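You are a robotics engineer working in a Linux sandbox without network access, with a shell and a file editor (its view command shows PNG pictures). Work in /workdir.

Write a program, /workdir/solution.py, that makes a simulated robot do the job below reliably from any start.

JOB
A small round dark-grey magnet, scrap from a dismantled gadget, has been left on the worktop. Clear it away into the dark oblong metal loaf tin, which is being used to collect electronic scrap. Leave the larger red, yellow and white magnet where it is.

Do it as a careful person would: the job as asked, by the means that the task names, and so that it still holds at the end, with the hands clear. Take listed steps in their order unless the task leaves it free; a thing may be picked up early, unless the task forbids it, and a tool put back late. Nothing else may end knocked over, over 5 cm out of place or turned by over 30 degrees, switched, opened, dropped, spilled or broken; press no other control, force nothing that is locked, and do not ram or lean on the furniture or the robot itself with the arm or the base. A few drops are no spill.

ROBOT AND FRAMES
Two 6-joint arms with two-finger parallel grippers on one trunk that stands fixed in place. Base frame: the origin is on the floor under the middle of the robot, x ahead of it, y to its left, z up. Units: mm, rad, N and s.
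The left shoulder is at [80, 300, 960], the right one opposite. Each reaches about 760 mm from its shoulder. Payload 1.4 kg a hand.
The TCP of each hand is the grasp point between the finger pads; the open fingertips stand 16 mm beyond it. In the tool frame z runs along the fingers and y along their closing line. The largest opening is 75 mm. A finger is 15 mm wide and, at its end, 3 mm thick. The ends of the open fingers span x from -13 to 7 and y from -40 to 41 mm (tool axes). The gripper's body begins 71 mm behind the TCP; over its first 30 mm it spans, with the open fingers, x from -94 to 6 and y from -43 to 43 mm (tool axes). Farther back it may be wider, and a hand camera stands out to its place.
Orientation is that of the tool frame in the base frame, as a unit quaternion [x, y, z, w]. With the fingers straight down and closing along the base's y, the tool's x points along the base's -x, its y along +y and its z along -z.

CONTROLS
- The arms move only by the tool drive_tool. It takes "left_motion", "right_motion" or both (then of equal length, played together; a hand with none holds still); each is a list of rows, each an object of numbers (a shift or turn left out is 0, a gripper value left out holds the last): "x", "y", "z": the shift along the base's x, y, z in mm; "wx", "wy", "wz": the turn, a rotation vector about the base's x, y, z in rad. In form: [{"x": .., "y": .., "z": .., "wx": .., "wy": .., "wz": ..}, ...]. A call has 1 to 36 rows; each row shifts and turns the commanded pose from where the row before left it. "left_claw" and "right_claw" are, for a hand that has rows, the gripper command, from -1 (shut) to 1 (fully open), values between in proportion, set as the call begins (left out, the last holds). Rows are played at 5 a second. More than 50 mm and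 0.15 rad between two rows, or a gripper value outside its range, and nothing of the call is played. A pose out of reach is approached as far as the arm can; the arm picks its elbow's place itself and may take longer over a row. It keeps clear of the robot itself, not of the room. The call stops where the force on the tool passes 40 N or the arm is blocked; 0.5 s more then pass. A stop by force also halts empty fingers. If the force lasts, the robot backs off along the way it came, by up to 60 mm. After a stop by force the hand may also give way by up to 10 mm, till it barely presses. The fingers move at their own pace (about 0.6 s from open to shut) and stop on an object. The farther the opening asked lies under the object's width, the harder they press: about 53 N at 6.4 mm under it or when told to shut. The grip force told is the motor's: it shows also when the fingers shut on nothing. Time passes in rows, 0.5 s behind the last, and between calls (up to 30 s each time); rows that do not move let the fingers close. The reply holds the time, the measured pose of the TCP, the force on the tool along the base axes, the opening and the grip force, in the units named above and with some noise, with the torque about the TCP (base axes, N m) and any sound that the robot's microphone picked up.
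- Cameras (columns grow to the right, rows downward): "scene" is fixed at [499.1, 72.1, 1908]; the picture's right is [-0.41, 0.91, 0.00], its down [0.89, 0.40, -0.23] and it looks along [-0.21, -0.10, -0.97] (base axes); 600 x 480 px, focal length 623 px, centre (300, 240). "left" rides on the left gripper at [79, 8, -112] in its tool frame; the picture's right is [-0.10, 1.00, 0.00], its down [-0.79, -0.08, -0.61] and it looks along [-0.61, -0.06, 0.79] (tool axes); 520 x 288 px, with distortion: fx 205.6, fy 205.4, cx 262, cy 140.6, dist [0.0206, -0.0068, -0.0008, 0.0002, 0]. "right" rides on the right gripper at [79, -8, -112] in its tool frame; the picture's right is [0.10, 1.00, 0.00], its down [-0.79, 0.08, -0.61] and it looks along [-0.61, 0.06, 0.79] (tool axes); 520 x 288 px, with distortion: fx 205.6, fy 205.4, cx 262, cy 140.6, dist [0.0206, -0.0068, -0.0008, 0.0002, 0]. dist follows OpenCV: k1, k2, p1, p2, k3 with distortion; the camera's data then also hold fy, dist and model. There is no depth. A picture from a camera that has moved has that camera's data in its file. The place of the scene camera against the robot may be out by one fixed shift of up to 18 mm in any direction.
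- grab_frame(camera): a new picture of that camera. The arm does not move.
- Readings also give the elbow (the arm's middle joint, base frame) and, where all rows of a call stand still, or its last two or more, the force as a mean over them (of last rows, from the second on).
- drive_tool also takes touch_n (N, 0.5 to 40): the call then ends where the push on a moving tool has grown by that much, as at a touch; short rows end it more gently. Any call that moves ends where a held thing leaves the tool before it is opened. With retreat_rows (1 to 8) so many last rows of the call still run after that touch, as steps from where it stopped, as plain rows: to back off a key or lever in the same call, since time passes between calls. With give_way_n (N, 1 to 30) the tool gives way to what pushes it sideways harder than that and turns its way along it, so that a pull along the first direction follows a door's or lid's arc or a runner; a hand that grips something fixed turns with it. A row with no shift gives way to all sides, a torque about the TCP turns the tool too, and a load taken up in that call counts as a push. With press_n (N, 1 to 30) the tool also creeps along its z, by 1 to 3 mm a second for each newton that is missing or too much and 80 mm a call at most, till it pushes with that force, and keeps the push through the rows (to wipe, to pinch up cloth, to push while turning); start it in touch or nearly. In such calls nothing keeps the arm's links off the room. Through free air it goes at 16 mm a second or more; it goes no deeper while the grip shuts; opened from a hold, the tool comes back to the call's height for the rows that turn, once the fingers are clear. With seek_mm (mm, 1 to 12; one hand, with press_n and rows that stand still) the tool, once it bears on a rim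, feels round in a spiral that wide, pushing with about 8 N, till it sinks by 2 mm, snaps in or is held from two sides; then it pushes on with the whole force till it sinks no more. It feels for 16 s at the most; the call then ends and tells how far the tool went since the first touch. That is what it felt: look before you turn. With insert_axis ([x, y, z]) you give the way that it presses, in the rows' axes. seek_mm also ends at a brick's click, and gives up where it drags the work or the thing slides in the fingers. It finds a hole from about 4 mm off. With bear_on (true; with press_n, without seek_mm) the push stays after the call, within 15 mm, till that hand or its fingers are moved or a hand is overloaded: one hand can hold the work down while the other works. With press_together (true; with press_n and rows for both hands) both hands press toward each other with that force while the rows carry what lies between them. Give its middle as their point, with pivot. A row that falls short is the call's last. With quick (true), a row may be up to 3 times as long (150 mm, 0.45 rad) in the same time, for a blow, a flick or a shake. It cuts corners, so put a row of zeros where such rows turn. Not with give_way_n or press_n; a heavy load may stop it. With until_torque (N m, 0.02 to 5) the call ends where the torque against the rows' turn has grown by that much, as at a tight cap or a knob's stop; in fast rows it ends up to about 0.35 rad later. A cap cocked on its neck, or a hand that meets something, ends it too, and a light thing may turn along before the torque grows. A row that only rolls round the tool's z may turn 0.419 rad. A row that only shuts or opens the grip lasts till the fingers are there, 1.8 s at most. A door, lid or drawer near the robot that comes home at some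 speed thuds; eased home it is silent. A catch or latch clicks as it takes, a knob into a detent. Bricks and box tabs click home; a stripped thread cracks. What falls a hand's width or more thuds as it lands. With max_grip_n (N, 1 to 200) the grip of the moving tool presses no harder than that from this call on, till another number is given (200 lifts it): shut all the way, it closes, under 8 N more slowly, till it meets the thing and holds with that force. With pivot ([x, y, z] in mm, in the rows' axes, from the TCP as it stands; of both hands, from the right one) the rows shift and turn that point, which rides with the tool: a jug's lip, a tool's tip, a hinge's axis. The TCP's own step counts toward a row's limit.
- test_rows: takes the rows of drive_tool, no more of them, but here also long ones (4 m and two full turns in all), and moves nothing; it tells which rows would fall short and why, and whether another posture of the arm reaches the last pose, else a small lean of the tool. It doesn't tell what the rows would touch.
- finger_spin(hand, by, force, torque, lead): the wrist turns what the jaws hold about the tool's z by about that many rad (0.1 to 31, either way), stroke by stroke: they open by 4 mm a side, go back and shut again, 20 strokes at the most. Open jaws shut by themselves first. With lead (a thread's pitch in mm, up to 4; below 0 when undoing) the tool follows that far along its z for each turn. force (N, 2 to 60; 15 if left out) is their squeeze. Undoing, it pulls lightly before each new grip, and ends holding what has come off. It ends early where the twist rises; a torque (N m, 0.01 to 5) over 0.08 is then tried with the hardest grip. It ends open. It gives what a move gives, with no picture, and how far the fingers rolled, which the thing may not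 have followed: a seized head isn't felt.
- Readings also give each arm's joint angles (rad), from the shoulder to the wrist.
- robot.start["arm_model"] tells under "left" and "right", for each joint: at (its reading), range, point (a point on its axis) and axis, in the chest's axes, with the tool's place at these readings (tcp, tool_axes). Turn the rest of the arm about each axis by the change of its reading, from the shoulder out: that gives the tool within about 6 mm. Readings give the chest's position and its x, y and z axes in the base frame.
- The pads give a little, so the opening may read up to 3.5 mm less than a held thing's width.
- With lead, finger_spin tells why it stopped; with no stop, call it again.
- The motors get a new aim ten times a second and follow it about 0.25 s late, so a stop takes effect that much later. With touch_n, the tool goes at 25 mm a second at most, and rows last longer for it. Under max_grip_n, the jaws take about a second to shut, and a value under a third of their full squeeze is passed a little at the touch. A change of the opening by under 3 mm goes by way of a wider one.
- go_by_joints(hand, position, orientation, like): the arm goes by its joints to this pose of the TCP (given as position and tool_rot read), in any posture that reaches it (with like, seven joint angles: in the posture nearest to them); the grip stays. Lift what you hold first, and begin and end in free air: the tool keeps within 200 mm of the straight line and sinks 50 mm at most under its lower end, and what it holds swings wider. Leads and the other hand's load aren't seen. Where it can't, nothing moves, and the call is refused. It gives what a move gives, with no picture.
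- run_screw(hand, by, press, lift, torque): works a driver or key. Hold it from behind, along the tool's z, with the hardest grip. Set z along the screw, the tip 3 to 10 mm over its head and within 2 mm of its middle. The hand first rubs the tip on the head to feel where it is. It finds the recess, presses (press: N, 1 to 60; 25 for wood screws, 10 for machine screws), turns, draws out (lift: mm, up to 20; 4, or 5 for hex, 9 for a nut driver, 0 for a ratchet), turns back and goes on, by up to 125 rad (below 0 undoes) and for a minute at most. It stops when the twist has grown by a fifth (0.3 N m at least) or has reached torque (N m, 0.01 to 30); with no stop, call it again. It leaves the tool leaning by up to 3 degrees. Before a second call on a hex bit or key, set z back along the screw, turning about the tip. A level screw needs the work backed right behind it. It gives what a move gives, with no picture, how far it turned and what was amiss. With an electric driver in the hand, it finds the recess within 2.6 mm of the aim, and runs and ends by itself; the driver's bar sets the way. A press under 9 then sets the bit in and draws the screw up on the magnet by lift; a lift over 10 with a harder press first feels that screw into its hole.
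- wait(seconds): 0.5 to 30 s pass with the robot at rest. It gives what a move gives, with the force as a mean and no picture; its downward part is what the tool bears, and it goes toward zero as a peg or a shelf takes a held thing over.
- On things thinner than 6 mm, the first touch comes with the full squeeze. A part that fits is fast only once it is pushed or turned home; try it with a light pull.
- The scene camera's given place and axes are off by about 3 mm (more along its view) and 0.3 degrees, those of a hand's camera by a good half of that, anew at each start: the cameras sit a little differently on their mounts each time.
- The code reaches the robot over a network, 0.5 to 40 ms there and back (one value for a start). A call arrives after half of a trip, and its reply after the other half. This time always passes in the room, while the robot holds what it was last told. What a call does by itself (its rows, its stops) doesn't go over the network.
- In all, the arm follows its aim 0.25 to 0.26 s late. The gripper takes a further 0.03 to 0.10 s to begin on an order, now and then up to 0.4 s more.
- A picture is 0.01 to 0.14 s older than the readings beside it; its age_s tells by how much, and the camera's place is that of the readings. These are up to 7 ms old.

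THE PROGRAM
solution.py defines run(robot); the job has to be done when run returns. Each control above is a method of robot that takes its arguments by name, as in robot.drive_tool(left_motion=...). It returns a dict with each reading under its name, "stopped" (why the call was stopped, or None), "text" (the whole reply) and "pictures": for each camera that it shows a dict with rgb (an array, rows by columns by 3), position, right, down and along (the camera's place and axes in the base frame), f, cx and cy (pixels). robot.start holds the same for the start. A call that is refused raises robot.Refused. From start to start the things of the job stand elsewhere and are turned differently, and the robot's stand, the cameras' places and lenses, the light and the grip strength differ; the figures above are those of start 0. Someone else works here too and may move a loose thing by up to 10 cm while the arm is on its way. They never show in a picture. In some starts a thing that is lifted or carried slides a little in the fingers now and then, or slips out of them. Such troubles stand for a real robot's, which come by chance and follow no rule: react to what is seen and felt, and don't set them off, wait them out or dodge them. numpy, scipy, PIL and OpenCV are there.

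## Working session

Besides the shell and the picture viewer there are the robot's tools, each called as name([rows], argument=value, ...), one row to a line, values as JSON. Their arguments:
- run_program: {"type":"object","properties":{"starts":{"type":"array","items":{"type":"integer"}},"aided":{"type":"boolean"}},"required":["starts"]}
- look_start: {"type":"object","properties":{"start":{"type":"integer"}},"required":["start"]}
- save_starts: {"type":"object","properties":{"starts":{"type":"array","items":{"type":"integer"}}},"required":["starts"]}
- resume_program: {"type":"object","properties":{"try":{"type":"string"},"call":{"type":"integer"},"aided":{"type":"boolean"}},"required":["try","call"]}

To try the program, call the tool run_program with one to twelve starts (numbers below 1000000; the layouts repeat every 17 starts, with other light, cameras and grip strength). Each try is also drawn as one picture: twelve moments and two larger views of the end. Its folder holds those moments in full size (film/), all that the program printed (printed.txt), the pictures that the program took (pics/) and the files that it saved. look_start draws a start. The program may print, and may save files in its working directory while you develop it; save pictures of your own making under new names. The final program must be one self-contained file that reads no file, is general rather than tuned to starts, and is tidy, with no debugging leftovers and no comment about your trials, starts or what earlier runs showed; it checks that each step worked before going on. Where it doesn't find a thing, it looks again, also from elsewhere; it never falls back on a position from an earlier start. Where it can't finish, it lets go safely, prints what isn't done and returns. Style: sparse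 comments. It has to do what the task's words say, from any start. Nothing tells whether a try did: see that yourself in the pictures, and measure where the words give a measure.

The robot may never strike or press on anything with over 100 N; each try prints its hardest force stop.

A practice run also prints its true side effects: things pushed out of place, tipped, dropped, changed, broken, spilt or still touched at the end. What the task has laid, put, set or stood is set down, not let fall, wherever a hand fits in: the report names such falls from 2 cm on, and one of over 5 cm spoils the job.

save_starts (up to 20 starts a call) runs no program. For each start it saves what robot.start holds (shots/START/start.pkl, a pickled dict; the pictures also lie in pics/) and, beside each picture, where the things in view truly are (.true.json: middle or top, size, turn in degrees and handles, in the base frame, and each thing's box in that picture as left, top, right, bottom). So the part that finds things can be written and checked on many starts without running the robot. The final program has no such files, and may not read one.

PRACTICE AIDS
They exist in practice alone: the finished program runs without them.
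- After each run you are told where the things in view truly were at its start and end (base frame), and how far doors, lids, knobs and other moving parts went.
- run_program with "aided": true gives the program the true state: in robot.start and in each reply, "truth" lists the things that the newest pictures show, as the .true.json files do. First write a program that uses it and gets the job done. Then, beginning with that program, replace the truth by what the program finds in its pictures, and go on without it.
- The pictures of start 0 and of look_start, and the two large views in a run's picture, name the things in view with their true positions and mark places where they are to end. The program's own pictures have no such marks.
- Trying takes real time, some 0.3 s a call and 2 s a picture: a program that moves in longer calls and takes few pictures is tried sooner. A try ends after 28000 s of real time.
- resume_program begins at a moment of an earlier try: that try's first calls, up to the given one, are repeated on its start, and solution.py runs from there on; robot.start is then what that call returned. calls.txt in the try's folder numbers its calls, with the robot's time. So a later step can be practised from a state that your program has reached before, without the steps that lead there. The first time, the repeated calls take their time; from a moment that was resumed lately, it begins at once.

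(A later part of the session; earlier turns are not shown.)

```bash
cd /workdir && cut -c1-190 runs/005_start7/out.txt
```

```text
  1 2.80 l d [  0.    0.  144.2] err [-0.8  0.1  0. ] p [ 305.4  299.4 1030. ] F [-3.8 -0.4 -1.5] w 75.00 
   TRUTH ('frid', [460.0, -119.0, 916.0], -177.0, 0)
   TRUTH ('loaf', [593.0, 35.0, 945.0], 99.0, 0)
  2 4.50 l d [-35.4 130.6  30. ] err [-0.9  1.4 -1.7] p [ 269.1  431.4 1058.3] F [2.1 0.4 0.8] w 75.00 
  3 7.20 r d [  0.    0.  145.3] err [-0.9  0.5 -0.1] p [ 306.3 -300.2 1029.9] F [-1.4 -0.7 -2.2] w 74.80 
  4 8.90 r d [ -36.3 -129.8   30.1] err [ 0.2 -2.5 -2.3] p [ 270.2 -432.5 1057.7] F [ 2.5 -0.7  1.9] w 74.80 
   fit tin True 1.00 [588.4  32.2 910. ] [98.6 -0.   0.  -0. ] sd [0.2 0.3 0.  0.2 0.  0.  0. ]
   fit mag True 1.00 [ 455.4 -120.8  910. ] [-0.  0. -0.  0.] sd [0.4 0.4 0.  2.8 0.  0.  0. ]
   plan left place clear 16.54 score 12.39 blind 0 [601.6  64.6 914. ] yaw/pitch/roll [ 8.9 35.6  8. ] lean 0.45
   plan right place clear 8.74 score 5.77 blind 0 [613.7 -14.5 914. ] yaw/pitch/roll [12.2 42.  -0. ] lean 0.60
   plan left pick clear 38.67 score 20.99 blind 0 [ 455.4 -120.8  910. ] yaw/pitch/roll [-46.8  33.   -0. ] lean 0.45
   plan right pick clear 58.44 score 21.83 blind 0 [ 455.4 -120.8  910. ] yaw/pitch/roll [24.4 27.   0. ] lean 0.30
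  6 14.70 l d [0. 0. 0.] err [-0.1 -0.3  0.5] p [ 269.   431.1 1058.9] F [-0.2  0.1 -0.9] w 43.90 
  7 18.80 l d [ 128.  -489.8  -23.9] err [-0.8  2.4  4.2] p [ 396.2  -56.3 1039.2] F [-5.8  6.1 -4.2] w 43.90 
   fit mag True 1.00 [ 461.  -120.3  909.6] [-0.  -0.5  0.4 -0.5] sd [6.7 6.8 5.6 0.  2.6 2.6 3.2]
  10 20.80 l d [ 32.  -29.1 -20.9] err [ 0.6 -3.3  1.9] p [ 428.8  -88.7 1020.2] F [-4.8  4.5 -2.5] w 43.90 
   fit mag True 1.00 [ 466.4 -118.2  911. ] [-0.  -0.9 -0.4  2.1] sd [3.8 3.6 2.7 0.  2.  2.1 1.9]
   plan left pick clear 38.67 score 20.99 blind 0 [ 455.4 -120.8  910. ] yaw/pitch/roll [-46.8  33.   -0. ] lean 0.60
  13 22.90 l d [ 10.5  -0.7 -37.5] err [0.3 0.8 2.9] p [439.6 -88.6 985.6] F [-2.3  1.2 -0.2] w 43.90 
   fit mag True 1.00 [ 466.5 -118.2  910.5] [-0.  -0.9 -0.4  2.1] sd [2.3 2.4 1.9 0.  1.8 1.8 1.9]
  16 24.80 l d [ 10.9 -12.7 -30.5] err [-0.9  0.9 -3.6] p [ 449.6 -100.4  951.5] F [-10.1   9.8  -4.2] w 43.90 
   fit mag True 1.00 [ 465.8 -118.7  910.4] [-0.  -1.1 -0.1  1.9] sd [1.2 1.3 1.  0.  1.3 1.3 1.9]
  19 26.50 l d [  6.9  -8.3 -12.4] err [ 0.7 -0.9  1. ] p [ 457.2 -109.6  940.1] F [-5.5  6.  -2.5] w 43.90 
   fit mag True 1.00 [ 464.8 -118.9  910.4] [-0.  -0.9 -0.1  1.3] sd [0.8 1.  0.7 0.  1.2 1.2 1.7]
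  21 28.10 l d [  3.3  -4.5 -10. ] err [-0.8  1.  -0.4] p [ 459.7 -113.1  929.7] F [-5.6  6.  -1.1] w 43.90 
  22 29.20 l d [ 0.  0. -4.] err [ 1.1 -0.5  3.8] p [ 460.8 -113.6  929.5] F [ 3.6 -4.1  3.6] w 43.90 
  23 30.40 l d [ 0.  0. -4.] err [0.1 0.  3.8] p [ 460.9 -113.6  929.3] F [ 2.9 -4.5  4.6] w 43.90 
   fit mag True 1.00 [ 464.1 -118.9  910.5] [-0.  -0.9 -0.   1.3] sd [0.8 1.  0.7 0.  1.2 1.2 1.8]
NOTE miss -0.33 -1.17 -2.11 [32.8  0.3]
  25 32.70 l d [0. 0. 0.] err [ 1.2 -1.5  0. ] p [ 462.1 -115.1  929.3] F [-2.4  2.5  1.1] w 20.10 
   TRUTH ('frid', [462.0, -119.0, 916.0], -177.0, 0)
  26 33.60 l d [0. 0. 0.] err [0. 0. 0.] p [ 462.1 -115.1  929.3] F [-2.8  2.3  1.2] w 20.10 
  27 36.00 l d [-35.2  37.5 100.7] err [  2.   -1.2 -21.6] p [ 428.9  -78.8 1008.4] F [ 3.2 -3.   0.1] w 20.10 
   TRUTH ('frid', [428.0, -83.0, 995.0], -177.0, 2)
  28 36.90 l d [ 0.   0.  21.6] err [-3.1  2.7 19.1] p [ 425.8  -76.1 1049.1] F [-1.9  1.1  2. ] w 20.10 
   TRUTH ('frid', [426.0, -81.0, 1038.0], -177.0, 1)
  29 39.60 l d [104.9 158.5 -13.6] err [ -0.6  -1.6 -15. ] p [ 530.1   80.8 1020.5] F [-4.8  2.2 -2.1] w 20.10 
   TRUTH ('frid', [532.0, 77.0, 1010.0], -127.0, 8)
   fit tin True 0.83 [600.3  37.4 909.1] [98.6 -1.1 -0.9  0.7] sd [1.  1.2 1.  0.  0.4 0.5 0.4]
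   plan left place clear 16.54 score 12.39 blind 0 [601.6  64.6 914. ] yaw/pitch/roll [ 8.9 35.6  8. ] lean 0.60
  32 42.40 l d [26.1 12.8  0.9] err [0.3 0.3 8. ] p [ 556.5   93.9 1029.4] F [-6.   2.6 -3.1] w 20.10 
   TRUTH ('frid', [559.0, 90.0, 1019.0], -125.0, 9)
   fit tin True 0.71 [601.1  38.3 908.1] [98.6 -0.9 -1.   0.9] sd [0.8 0.8 0.7 0.  0.3 0.3 0.4]
  35 44.40 l d [ 16.9  -6.7 -39. ] err [-1.7  0.1  1.2] p [571.7  87.3 991.6] F [-6.8  2.5 -2.7] w 20.10 
   TRUTH ('frid', [574.0, 84.0, 981.0], -125.0, 8)
   fit tin True 0.65 [600.7  37.8 907.6] [98.6 -1.1 -0.6  1.1] sd [0.7 0.7 0.5 0.  0.2 0.3 0.4]
  38 46.50 l d [ 14.6  -6.3 -25.7] err [0.3 0.2 0.5] p [586.6  81.2 966.4] F [-8.9  4.2 -2.3] w 20.10 
   TRUTH ('frid', [588.0, 78.0, 956.0], -126.0, 8)
   fit tin True 0.63 [600.3  37.8 907.6] [98.6 -1.1 -0.6  0.9] sd [0.3 0.5 0.3 0.  0.2 0.2 0.3]
  41 48.90 l d [  9.2  -4.5 -18.5] err [-0.5  0.6 -0.7] p [595.3  77.3 947.2] F [-6.4  2.5 -0.9] w 20.10 
   TRUTH ('frid', [597.0, 74.0, 936.0], -126.0, 8)
  42 50.40 l d [  8.2  -4.  -13.3] err [ 0.9  0.3 -0.2] p [604.4  73.6 933.7] F [-6.8  2.6 -1.7] w 20.10 
   TRUTH ('frid', [606.0, 71.0, 923.0], -126.0, 8)
  43 51.50 l d [ 0.  0. -4.] err [ 2.  -1.2  2.7] p [606.4  72.4 932.4] F [0.1 0.3 1.5] w 20.10 
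   TRUTH ('frid', [609.0, 69.0, 922.0], -126.0, 9)
  44 52.60 l d [ 0.  0. -4.] err [ 2.5 -1.3  3.8] p [608.9  71.1 932.2] F [ 5.6 -3.   4.5] w 20.10 
   TRUTH ('frid', [612.0, 68.0, 922.0], -126.0, 9)
  45 53.70 l d [ 0.  0. -4.] err [ 1.4 -0.5  3.8] p [610.3  70.6 932. ] F [ 6.  -2.8  4. ] w 20.10 
   TRUTH ('frid', [613.0, 68.0, 922.0], -126.0, 10)
NOTE rest [ 3.5 -1.3  4.1]
  46 54.90 l d [0. 0. 0.] err [ 0.7 -2.4  1.1] p [611.   68.2 933.1] F [ 2.7 -1.7  3.1] w 32.20 
   TRUTH ('frid', [614.0, 68.0, 920.0], -126.0, 4)
  47 57.20 l d [-45.   19.7  96.9] err [ -3.3   2.2 -25.1] p [ 562.7   90.1 1004.9] F [ 3.7 -2.1 -0.4] w 32.30 
   TRUTH ('frid', [613.0, 68.0, 920.0], -126.0, 4)
  48 58.10 l d [ 0.   0.  25.1] err [-1.1  0.3 21.1] p [ 561.6   90.4 1051.1] F [ 0.9 -0.4  2. ] w 32.30 
  49 61.80 l d [-291.6  339.6    8.9] err [  0.9   2.  -11.6] p [ 270.9  432.  1048.4] F [0.9 0.9 0.2] w 32.30 
   fit tin True 1.00 [588.5  32.7 910. ] [98.7 -0.   0.  -0. ] sd [0.2 0.3 0.  0.2 0.  0.  0. ]
   round 0.0313
## Done: the small magnet lies in the tin.
```

```bash
cd /workdir && cut -c1-190 runs/005_start13/out.txt
```

```text
  1 2.80 l d [  0.    0.  145.9] err [-0.1  1.7 -1.7] p [ 299.3  246.  1028.3] F [-2.7  0.3 -1.9] w 74.80 
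   TRUTH ('frid', [564.0, 9.0, 916.0], 142.0, 0)
   TRUTH ('loaf', [550.0, 110.0, 945.0], -180.0, 0)
  2 4.90 l d [-29.3 184.   31.7] err [-2.8 -2.4 -0.6] p [ 267.2  427.6 1059.4] F [-1.2 -1.5 -2.9] w 74.80 
  3 7.70 r d [  0.    0.  146.1] err [ 0.  -0.4  0.1] p [ 298.6 -246.8 1030.1] F [-3.4 -1.4 -2.6] w 74.90 
  4 9.80 r d [ -28.6 -183.2   29.9] err [-2.6  1.  -0.8] p [ 267.4 -429.  1059.2] F [ 0.1  3.1 -2.3] w 74.90 
   fit tin True 0.82 [550.2 109.3 910. ] [-0.2 -0.   0.   0. ] sd [0.6 0.3 0.  0.3 0.  0.  0. ]
   fit mag True 1.00 [562.9   9.2 910. ] [-0. -0.  0.  0.] sd [0.4 0.4 0.  2.8 0.  0.  0. ]
   plan left place clear 18.35 score 13.64 blind 0 [530.2  97.4 914. ] yaw/pitch/roll [-95.9  29.7  -8. ] lean 0.45
   plan right place clear 6.74 score 1.41 blind 0 [510.3 127.5 914. ] yaw/pitch/roll [87.  41.5  8. ] lean 0.60
   plan left pick clear -5.69 score -8.94 blind 0 [562.9   9.2 910. ] yaw/pitch/roll [10. 39. -0.] lean 0.60
   plan right pick clear 17.95 score 13.87 blind 0 [562.9   9.2 910. ] yaw/pitch/roll [71.6 45.  -0. ] lean 0.45
  6 16.60 r d [0. 0. 0.] err [ 2.2 -0.4  0.3] p [ 269.6 -429.4 1059.5] F [-1.3  2.5 -1. ] w 43.90 
  7 20.10 r d [216.8 310.  -24.5] err [-2.4 -3.9  0. ] p [ 484.  -123.3 1035. ] F [-4.8 -1.1 -3.3] w 43.90 
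   fit mag True 0.84 [562.2   8.8 905.9] [-0.   1.4 -1.  -0.1] sd [8.3 8.  6.8 0.  2.4 2.7 2.9]
  10 22.90 r d [ 40.5 103.9 -21.5] err [3.9 2.2 3.3] p [ 528.4  -17.2 1016.8] F [-7.7 -2.5 -3. ] w 43.90 
   fit mag True 1.00 [563.    5.  906.7] [-0.   1.4 -0.6 -1.1] sd [4.2 2.9 2.2 0.  1.4 2.3 1. ]
  13 24.70 r d [ 11.1   2.6 -39.6] err [-1.4  1.6  1.4] p [538.1 -13.  978.6] F [-6.  -2.7 -2.3] w 43.90 
   fit mag True 0.93 [563.1   4.3 906.7] [-0.   1.2 -0.8 -1.1] sd [1.7 2.  1.3 0.  1.1 1.4 1.1]
  16 26.60 r d [ 12.    4.  -28.3] err [ 0.2 -1.   0.7] p [550.3 -10.  951. ] F [6.6 2.8 3.6] w 43.90 
   fit mag True 0.79 [564.7   2.9 906.4] [-0.   0.5 -1.4 -1.1] sd [0.9 1.7 0.8 0.  1.  1.1 1.1]
  19 28.70 r d [  7.3   3.4 -17. ] err [-1.9 -0.8  0.3] p [555.7  -7.4 934.3] F [-4.4 -2.2 -0.7] w 43.90 
   fit mag True 0.76 [565.3   3.2 906.3] [-0.   0.5 -1.5 -1.1] sd [0.7 1.6 0.6 0.  1.  1.  1.1]
  21 30.50 r d [ 7.1  3.9 -9.3] err [-0.2  0.2 -2.1] p [562.6  -3.3 922.9] F [-7.1 -2.4 -1.5] w 43.90 
  22 31.60 r d [ 0.  0. -4.] err [2.3 0.9 4.7] p [564.9  -2.4 923.6] F [-2.2 -1.6  0.9] w 43.90 
  23 32.70 r d [ 0.  0. -4.] err [-0.1  0.1  3.1] p [564.8  -2.3 922.7] F [4.7 1.5 4.5] w 43.90 
   fit mag True 0.64 [564.4   4.4 905.9] [-0.   0.6 -1.2 -1.1] sd [0.6 2.1 0.7 0.  1.1 1.  1.2]
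NOTE miss -0.85 2.76 -1.24 [44.6  0.9]
  25 35.10 r d [0. 0. 0.] err [ 0.7  1.3 -0.4] p [565.5  -1.  922.3] F [-3. -1.  1.] w 19.70 
   TRUTH ('frid', [565.0, 10.0, 916.0], 142.0, 0)
  26 36.00 r d [0. 0. 0.] err [0. 0. 0.] p [565.5  -1.  922.3] F [-3.8 -1.2  1.6] w 19.70 
  27 38.30 r d [-35.7 -21.6 107.7] err [  0.5   1.6 -22.7] p [ 530.3  -21.  1007.3] F [ 4.   2.5 -0.2] w 19.60 
   TRUTH ('frid', [529.0, -9.0, 1000.0], 142.0, 2)
  28 39.10 r d [ 0.   0.  22.7] err [-0.8 -0.8 10.1] p [ 529.5  -21.8 1040.1] F [-0.5  0.6  0.3] w 19.60  right hand out of reach, approached as far as the arm can: row 1 (row 1: the arm can
   TRUTH ('frid', [531.0, -9.0, 1036.0], 142.0, 1)
   plan right pick clear 46.84 score 21.83 blind 0 [424. -64. 910.] yaw/pitch/roll [33. 27. -0.] lean 0.30
   plan left pick clear 41.97 score 21.83 blind 0 [424. -64. 910.] yaw/pitch/roll [-45.  27.  -0.] lean 0.30
   plan right pick clear 67.75 score 21.83 blind 0 [ 424. -100.  910.] yaw/pitch/roll [28.8 27.  -0. ] lean 0.30
   plan left pick clear 67.75 score 21.83 blind 0 [ 424. -100.  910.] yaw/pitch/roll [-47.7  27.   -0. ] lean 0.45
   plan right pick clear 49.05 score 21.83 blind 0 [460. -66. 910.] yaw/pitch/roll [30.3 27.  -0. ] lean 0.30
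   plan left pick clear 40.99 score 21.83 blind 0 [460. -66. 910.] yaw/pitch/roll [-42.5  27.   -0. ] lean 0.45
   plan right pick clear 29.11 score 21.83 blind 0 [408. -30. 910.] yaw/pitch/roll [37.8 27.   0. ] lean 0.30
   plan left pick clear 22.18 score 21.83 blind 0 [408. -30. 910.] yaw/pitch/roll [-43.5  27.   -0. ] lean 0.30
   plan right pick clear 21.72 score 21.55 blind 0 [444. -34. 910.] yaw/pitch/roll [34.7 27.  -0. ] lean 0.30
   plan left pick clear 26.43 score 20.78 blind 0 [444. -34. 910.] yaw/pitch/roll [-11.  27.  -0.] lean 0.30
  29 41.70 r d [-136.1  -67.8  -10.1] err [  0.5  -4.  -15.7] p [ 393.9  -93.6 1014.3] F [-0.8 -0.7 -2.4] w 19.60 
   TRUTH ('frid', [397.0, -87.0, 1004.0], 103.0, 20)
  31 43.20 r d [ 12.6  12.6 -36.5] err [-0.6  0.1 10. ] p [405.9 -80.9 987.8] F [ 0.5 -0.6  1.8] w 19.60 
   TRUTH ('frid', [409.0, -75.0, 978.0], 103.0, 17)
  32 45.00 r d [  8.2   4.8 -40. ] err [-0.7  0.6  2.8] p [413.4 -75.5 950.6] F [0.4 0.  2. ] w 19.60 
   TRUTH ('frid', [417.0, -70.0, 942.0], 103.0, 16)
  33 46.70 r d [  5.3   2.4 -21.8] err [ 1.4  0.9 -0.2] p [420.1 -72.2 928.6] F [0.2 0.6 2. ] w 19.60 
   TRUTH ('frid', [423.0, -66.0, 919.0], 103.0, 16)
  34 47.80 r d [ 0.  0. -4.] err [0.  0.5 3.3] p [420.1 -71.7 927.9] F [1.  1.3 4.6] w 19.60 
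  35 49.00 r d [ 0.  0. -4.] err [0.2 0.5 3.5] p [420.3 -71.2 927.4] F [2.  0.1 6.7] w 19.60 
   TRUTH ('frid', [423.0, -65.0, 918.0], 103.0, 15)
  36 50.10 r d [ 0.  0. -4.] err [-0.1 -0.3  1.9] p [420.2 -71.5 925.3] F [1.2 0.  6.4] w 19.60 
   TRUTH ('frid', [423.0, -66.0, 917.0], 103.0, 5)
NOTE rest [-0.1  0.6  2.5]
  37 51.20 r d [0. 0. 0.] err [ 0.7  0.3 -1.7] p [420.9 -71.2 923.6] F [-0.4 -0.4  4.9] w 31.50 
   TRUTH ('frid', [424.0, -65.0, 916.0], 103.0, 0)
  38 53.60 r d [-23.  -14.9 106.4] err [ -1.5  -1.1 -19.7] p [ 396.4  -87.2 1010.3] F [-0.7 -0.6 -2.8] w 31.50 
  39 54.50 r d [ 0.   0.  19.7] err [0.3 0.3 7. ] p [ 396.7  -86.9 1037. ] F [-1.  -1.9 -1.1] w 31.50 
  40 57.80 r d [-126.7 -343.1   23. ] err [-1.7  1.  -1. ] p [ 268.3 -429.  1059. ] F [-1.4  2.9 -3.6] w 31.50 
   fit tin True 0.82 [550.2 109.3 910. ] [-0.3 -0.   0.   0. ] sd [0.6 0.3 0.  0.3 0.  0.  0. ]
   fit mag True 1.00 [423.8 -63.7 910. ] [ 0. -0. -0.  0.] sd [0.4 0.4 0.  2.8 0.  0.  0. ]
   plan left place clear 18.35 score 13.64 blind 0 [540.2  97.3 914. ] yaw/pitch/roll [-95.9  29.7  -8. ] lean 0.45
   plan right place clear 6.42 score 1.02 blind 0 [520.3 127.4 914. ] yaw/pitch/roll [ 1.9 44.4 -8. ] lean 0.45
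   plan left pick clear 41.72 score 21.83 blind 0 [423.8 -63.7 910. ] yaw/pitch/roll [-45.  27.  -0.] lean 0.30
   plan right pick clear 46.58 score 21.83 blind 0 [423.8 -63.7 910. ] yaw/pitch/roll [33. 27. -0.] lean 0.30
  42 63.90 l d [0. 0. 0.] err [0.8 0.1 0. ] p [ 269.6  428.9 1061.6] F [-0.7 -1.3 -0.6] w 44.20 
  43 67.80 l d [ 105.8 -444.1  -26.6] err [-0.7  0.4  1.6] p [ 374.7  -14.8 1036.6] F [-4.3  5.1 -3.3] w 44.20 
   fit mag True 1.00 [426.6 -65.2 912.6] [ 0.   0.4  0.5 -0.1] sd [6.4 6.4 5.  0.  2.7 2.7 3.2]
  46 69.60 l d [ 28.1 -26.6 -15.1] err [ 0.  -2.1  0.8] p [ 402.8  -43.5 1022.3] F [-7.8  8.5 -5.7] w 44.20 
   fit mag True 1.00 [424.5 -67.9 914. ] [ 0.  -0.2  0.4 -2. ] sd [3.7 3.8 2.5 0.  2.2 2.1 1.7]
  49 71.20 l d [  5.7  -8.4 -36.3] err [1.3 2.5 2.7] p [409.8 -49.4 988.7] F [0.7 0.2 1.7] w 44.20 
   fit mag True 1.00 [424.  -68.8 914. ] [ 0.  -0.6  0.5 -1.9] sd [2.2 2.3 1.6 0.  1.8 1.8 1.8]
  52 73.00 l d [  3.9  -9.2 -29.8] err [-0.  -0.9  0.9] p [413.7 -59.5 959.8] F [0.2 0.4 1. ] w 44.20 
   fit mag True 1.00 [423.5 -69.3 914. ] [ 0.  -0.8  0.7 -2. ] sd [1.2 1.2 1.  0.  1.4 1.4 1.7]
  55 74.80 l d [  3.   -2.9 -16.8] err [-0.  -0.8  0.6] p [416.7 -63.2 943.6] F [-0.2  1.   1.5] w 44.20 
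   fit mag True 1.00 [423.4 -69.1 913.6] [ 0.  -0.6  0.6 -2.1] sd [0.8 0.8 0.7 0.  1.2 1.2 1.7]
  57 76.40 l d [  2.5  -1.5 -10. ] err [-0.9 -0.7  0.4] p [418.3 -65.4 934. ] F [-0.6  0.3  2.8] w 44.20 
  58 77.50 l d [ 0.  0. -4.] err [0.1 0.1 3.8] p [418.4 -65.3 933.8] F [ 2.4 -0.6  5.3] w 44.20 
  59 78.70 l d [ 0.  0. -4.] err [-0.1 -0.1  3.8] p [418.3 -65.4 933.6] F [ 3.2 -3.4  7.7] w 44.20 
   fit mag True 1.00 [423.6 -68.4 913.3] [ 0.  -0.5  0.5 -2.1] sd [0.8 0.9 0.8 0.  1.2 1.2 1.8]
NOTE miss -0.18 1.72 -3.28 [27.3  0.3]
  61 81.10 l d [0. 0. 0.] err [-1.8 -2.6 -0.6] p [416.5 -68.  933. ] F [-0.9  1.4  3.7] w 20.00 
   TRUTH ('frid', [421.0, -68.0, 916.0], 103.0, 1)
  62 82.00 l d [0. 0. 0.] err [0. 0. 0.] p [416.5 -68.  933. ] F [-0.8  1.5  4.5] w 20.00 
  63 84.10 l d [-17.4  17.4  97. ] err [  3.5   1.6 -22.8] p [ 402.6  -49.  1007.2] F [ 0.8  0.4 -1.5] w 20.00 
   TRUTH ('frid', [407.0, -50.0, 990.0], 104.0, 2)
  64 85.10 l d [ 0.   0.  22.8] err [ 0.   0.8 14.8] p [ 402.6  -48.2 1044.8] F [-3.7  3.8 -1.9] w 20.00 
   TRUTH ('frid', [407.0, -50.0, 1028.0], 104.0, 0)
  65 87.60 l d [ 95.1 194.9  -6.5] err [-0.9  2.7 -4.3] p [ 496.8  149.4 1034. ] F [-5.4  0.5 -3.6] w 19.80 
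   TRUTH ('frid', [499.0, 142.0, 1023.0], 60.0, 12)
   fit tin True 0.71 [553.7 110.6 909.7] [-0.3 -1.5 -0.7 -2.8] sd [1.7 1.6 1.2 0.  0.5 0.6 0.6]
  68 89.70 l d [  6.7 -28.6 -11.6] err [-2.9  1.4 -0.2] p [ 500.6  122.2 1022.2] F [-6.3  2.  -3.4] w 19.80 
   TRUTH ('frid', [503.0, 117.0, 1010.0], 60.0, 10)
   fit tin True 0.83 [553.9 109.1 910.1] [-0.3 -1.2 -0.8 -2.4] sd [1.3 1.  0.8 0.  0.4 0.4 0.4]
  71 91.80 l d [ 15.5  -8.1 -29.4] err [2.7 0.2 6.1] p [518.8 114.3 998.9] F [0.4 1.4 1.9] w 19.80 
   TRUTH ('frid', [521.0, 110.0, 987.0], 60.0, 10)
   fit tin True 0.76 [553.3 108.4 909.2] [-0.3 -1.  -0.5 -2.4] sd [1.1 0.8 0.4 0.  0.3 0.3 0.4]
  74 93.80 l d [  6.7  -4.9 -31. ] err [ 0.4 -0.2 -0.9] p [525.9 109.2 967. ] F [-1.3  1.2  1. ] w 19.80 
   TRUTH ('frid', [529.0, 105.0, 955.0], 60.0, 10)
   fit tin False 0.40 [553.3 108.4 909.2] [-0.3 -1.  -0.5 -2.4] sd [1.4 1.1 0.9 0.  0.4 0.4 0.5]
  77 96.20 l d [  7.1  -2.9 -17.1] err [ 1.2 -0.2 -0.6] p [534.2 106.1 949.3] F [0.6 0.7 2.3] w 19.80 
   TRUTH ('frid', [537.0, 102.0, 937.0], 60.0, 10)
  78 97.50 l d [  4.6  -2.2 -13.4] err [-0.5 -0.2 -0.4] p [538.3 103.7 935.5] F [-1.3  0.7  1.4] w 19.80 
   TRUTH ('frid', [541.0, 100.0, 923.0], 59.0, 10)
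  79 98.60 l d [ 0.  0. -4.] err [-0.2 -0.3  2.1] p [538.1 103.4 933.6] F [ 1.9 -1.   4. ] w 19.80 
   TRUTH ('frid', [541.0, 100.0, 922.0], 59.0, 10)
  80 99.80 l d [ 0.  0. -4.] err [ 0.2 -0.2  3.9] p [538.3 103.2 933.5] F [ 6.5 -0.6  5.5] w 19.80 
   TRUTH ('frid', [541.0, 100.0, 922.0], 60.0, 10)
  81 100.90 l d [ 0.  0. -4.] err [ 0.1 -0.3  3.8] p [538.4 102.9 933.3] F [ 5.7 -0.5  8. ] w 19.80 
   TRUTH ('frid', [541.0, 99.0, 922.0], 60.0, 10)
NOTE rest [-2.9  0.   3.4]
  82 102.40 l d [0. 0. 0.] err [1.6 0.3 1.6] p [540.  103.2 934.9] F [-1.4  0.9  0. ] w 31.70 
   TRUTH ('frid', [541.0, 99.0, 920.0], 59.0, 4)
   TRUTH ('loaf', [550.0, 110.0, 945.0], 180.0, 0)
  83 104.60 l d [-33.3  13.7  95.1] err [ -2.6  -1.2 -26.8] p [ 504.1  115.7 1003.2] F [ 0.4  0.  -1.8] w 31.70 
   TRUTH ('frid', [537.0, 101.0, 920.0], 59.0, 4)
   TRUTH ('loaf', [549.0, 110.0, 945.0], 180.0, 0)
  84 105.50 l d [ 0.   0.  26.8] err [-0.7  0.5 15.9] p [ 503.4  116.2 1045.9] F [-1.7  0.3  0.6] w 31.70 
  85 109.40 l d [-233.4  313.8   14.1] err [ 2.7 -1.1 -6.6] p [ 272.7  428.9 1053.4] F [1.8 1.7 1.4] w 31.70 
   fit tin True 0.83 [549.  109.6 910. ] [-0.4  0.  -0.  -0. ] sd [0.5 0.3 0.  0.3 0.  0.  0. ]
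   round 0.0374
## Done: the small magnet lies in the tin.
```

View /workdir/runs/005_start13/film.png

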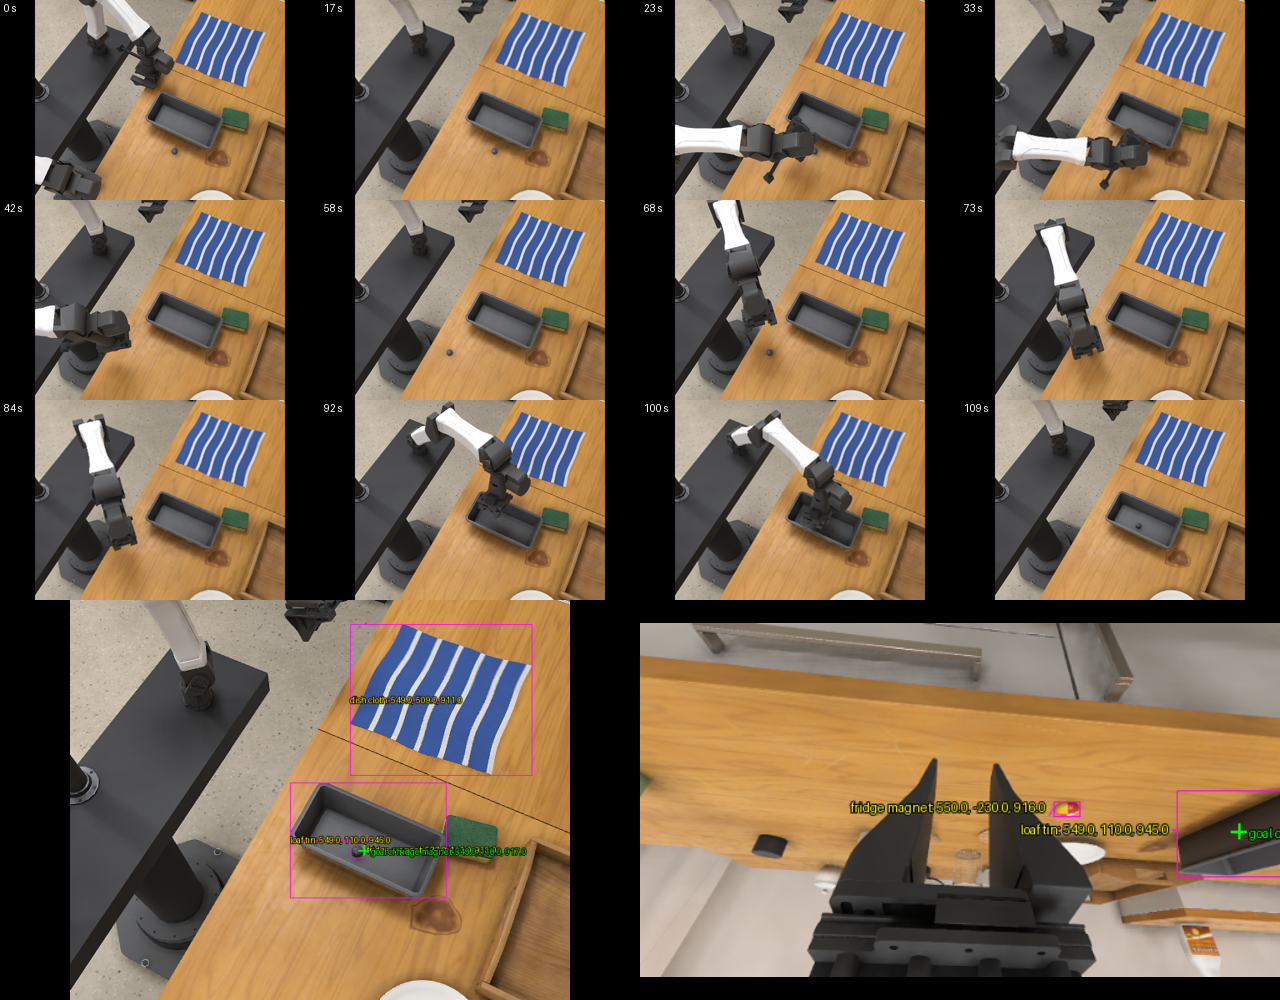

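```bash
cd /workdir && grep -E "NOTE|fit|##|changed|reach" runs/005_start14/out.txt | cut -c1-150; grep -h "reach" runs/005_start13/out.txt
```

```text
   fit tin True 0.68 [462.9 157.8 910. ] [85.2 -0.  -0.  -0. ] sd [0.4 0.7 0.  0.3 0.  0.  0. ]
   fit mag True 1.00 [626.1 -75.5 910. ] [-0. -0.  0. -0.] sd [0.5 0.4 0.  2.8 0.  0.  0. ]
   fit mag True 1.00 [627.5 -76.3 905.9] [-0.   0.7 -1.1  0.2] sd [6.5 7.6 6.1 0.  2.7 2.4 3.1]
   fit mag True 1.00 [631.1 -79.8 907.8] [-0.   1.3 -1.8 -2.1] sd [3.1 4.2 2.5 0.  2.3 1.6 1.6]
   fit mag True 1.00 [632.4 -82.2 906.3] [-0.   0.7 -1.9 -2. ] sd [2.1 2.4 1.5 0.  1.9 1.5 1.6]
   fit mag True 1.00 [631.9 -81.  905.4] [-0.   1.4 -1.4 -2.1] sd [1.3 1.  0.8 0.  1.3 1.1 1.6]
   fit mag True 1.00 [631.7 -80.3 905.7] [-0.   1.6 -1.2 -2. ] sd [1.  0.7 0.5 0.  1.1 1.  1.6]
   fit mag True 1.00 [631.5 -79.9 905. ] [-0.   1.5 -1.  -1.9] sd [1.1 0.6 0.5 0.  1.1 1.1 1.7]
NOTE miss -4.18 1.86 -3.78 [41.5 -1.2]
  29 40.00 r d [ 0.   0.  23.7] err [-0.3 -0.5 11.3] p [ 592.3  -98.1 1041.3] F [-1.6  0.3  1.2] w 20.40  right hand out of reach, approached as far a
   fit tin True 0.74 [470.7 155.5 907.6] [85.2  1.5 -2.5 -3.2] sd [1.3 0.7 1.1 0.  0.4 0.5 0.4]
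   fit tin True 0.77 [470.9 154.3 907.1] [85.2  2.  -2.2 -2.7] sd [0.9 0.4 0.7 0.  0.2 0.3 0.3]
   fit tin True 0.66 [470.6 154.5 906.7] [85.2  2.  -2.2 -2.6] sd [0.8 0.3 0.5 0.  0.2 0.3 0.3]
   fit tin True 0.52 [470.4 155.8 906.8] [85.2  2.1 -2.1 -2.7] sd [0.5 0.3 0.3 0.  0.1 0.3 0.2]
NOTE rest [ 1.  -0.2  4.6]
   fit tin True 0.70 [463.  157.9 910. ] [85.2 -0.  -0.  -0. ] sd [0.3 0.6 0.  0.3 0.  0.  0. ]
## Done: the small magnet lies in the tin.
  28 39.10 r d [ 0.   0.  22.7] err [-0.8 -0.8 10.1] p [ 529.5  -21.8 1040.1] F [-0.5  0.6  0.3] w 19.60  right hand out of reach, approached as far as the arm can: row 1 (row 1: the arm can't take that pose from this posture; short by 10.0 mm and 0.0 rad)
```

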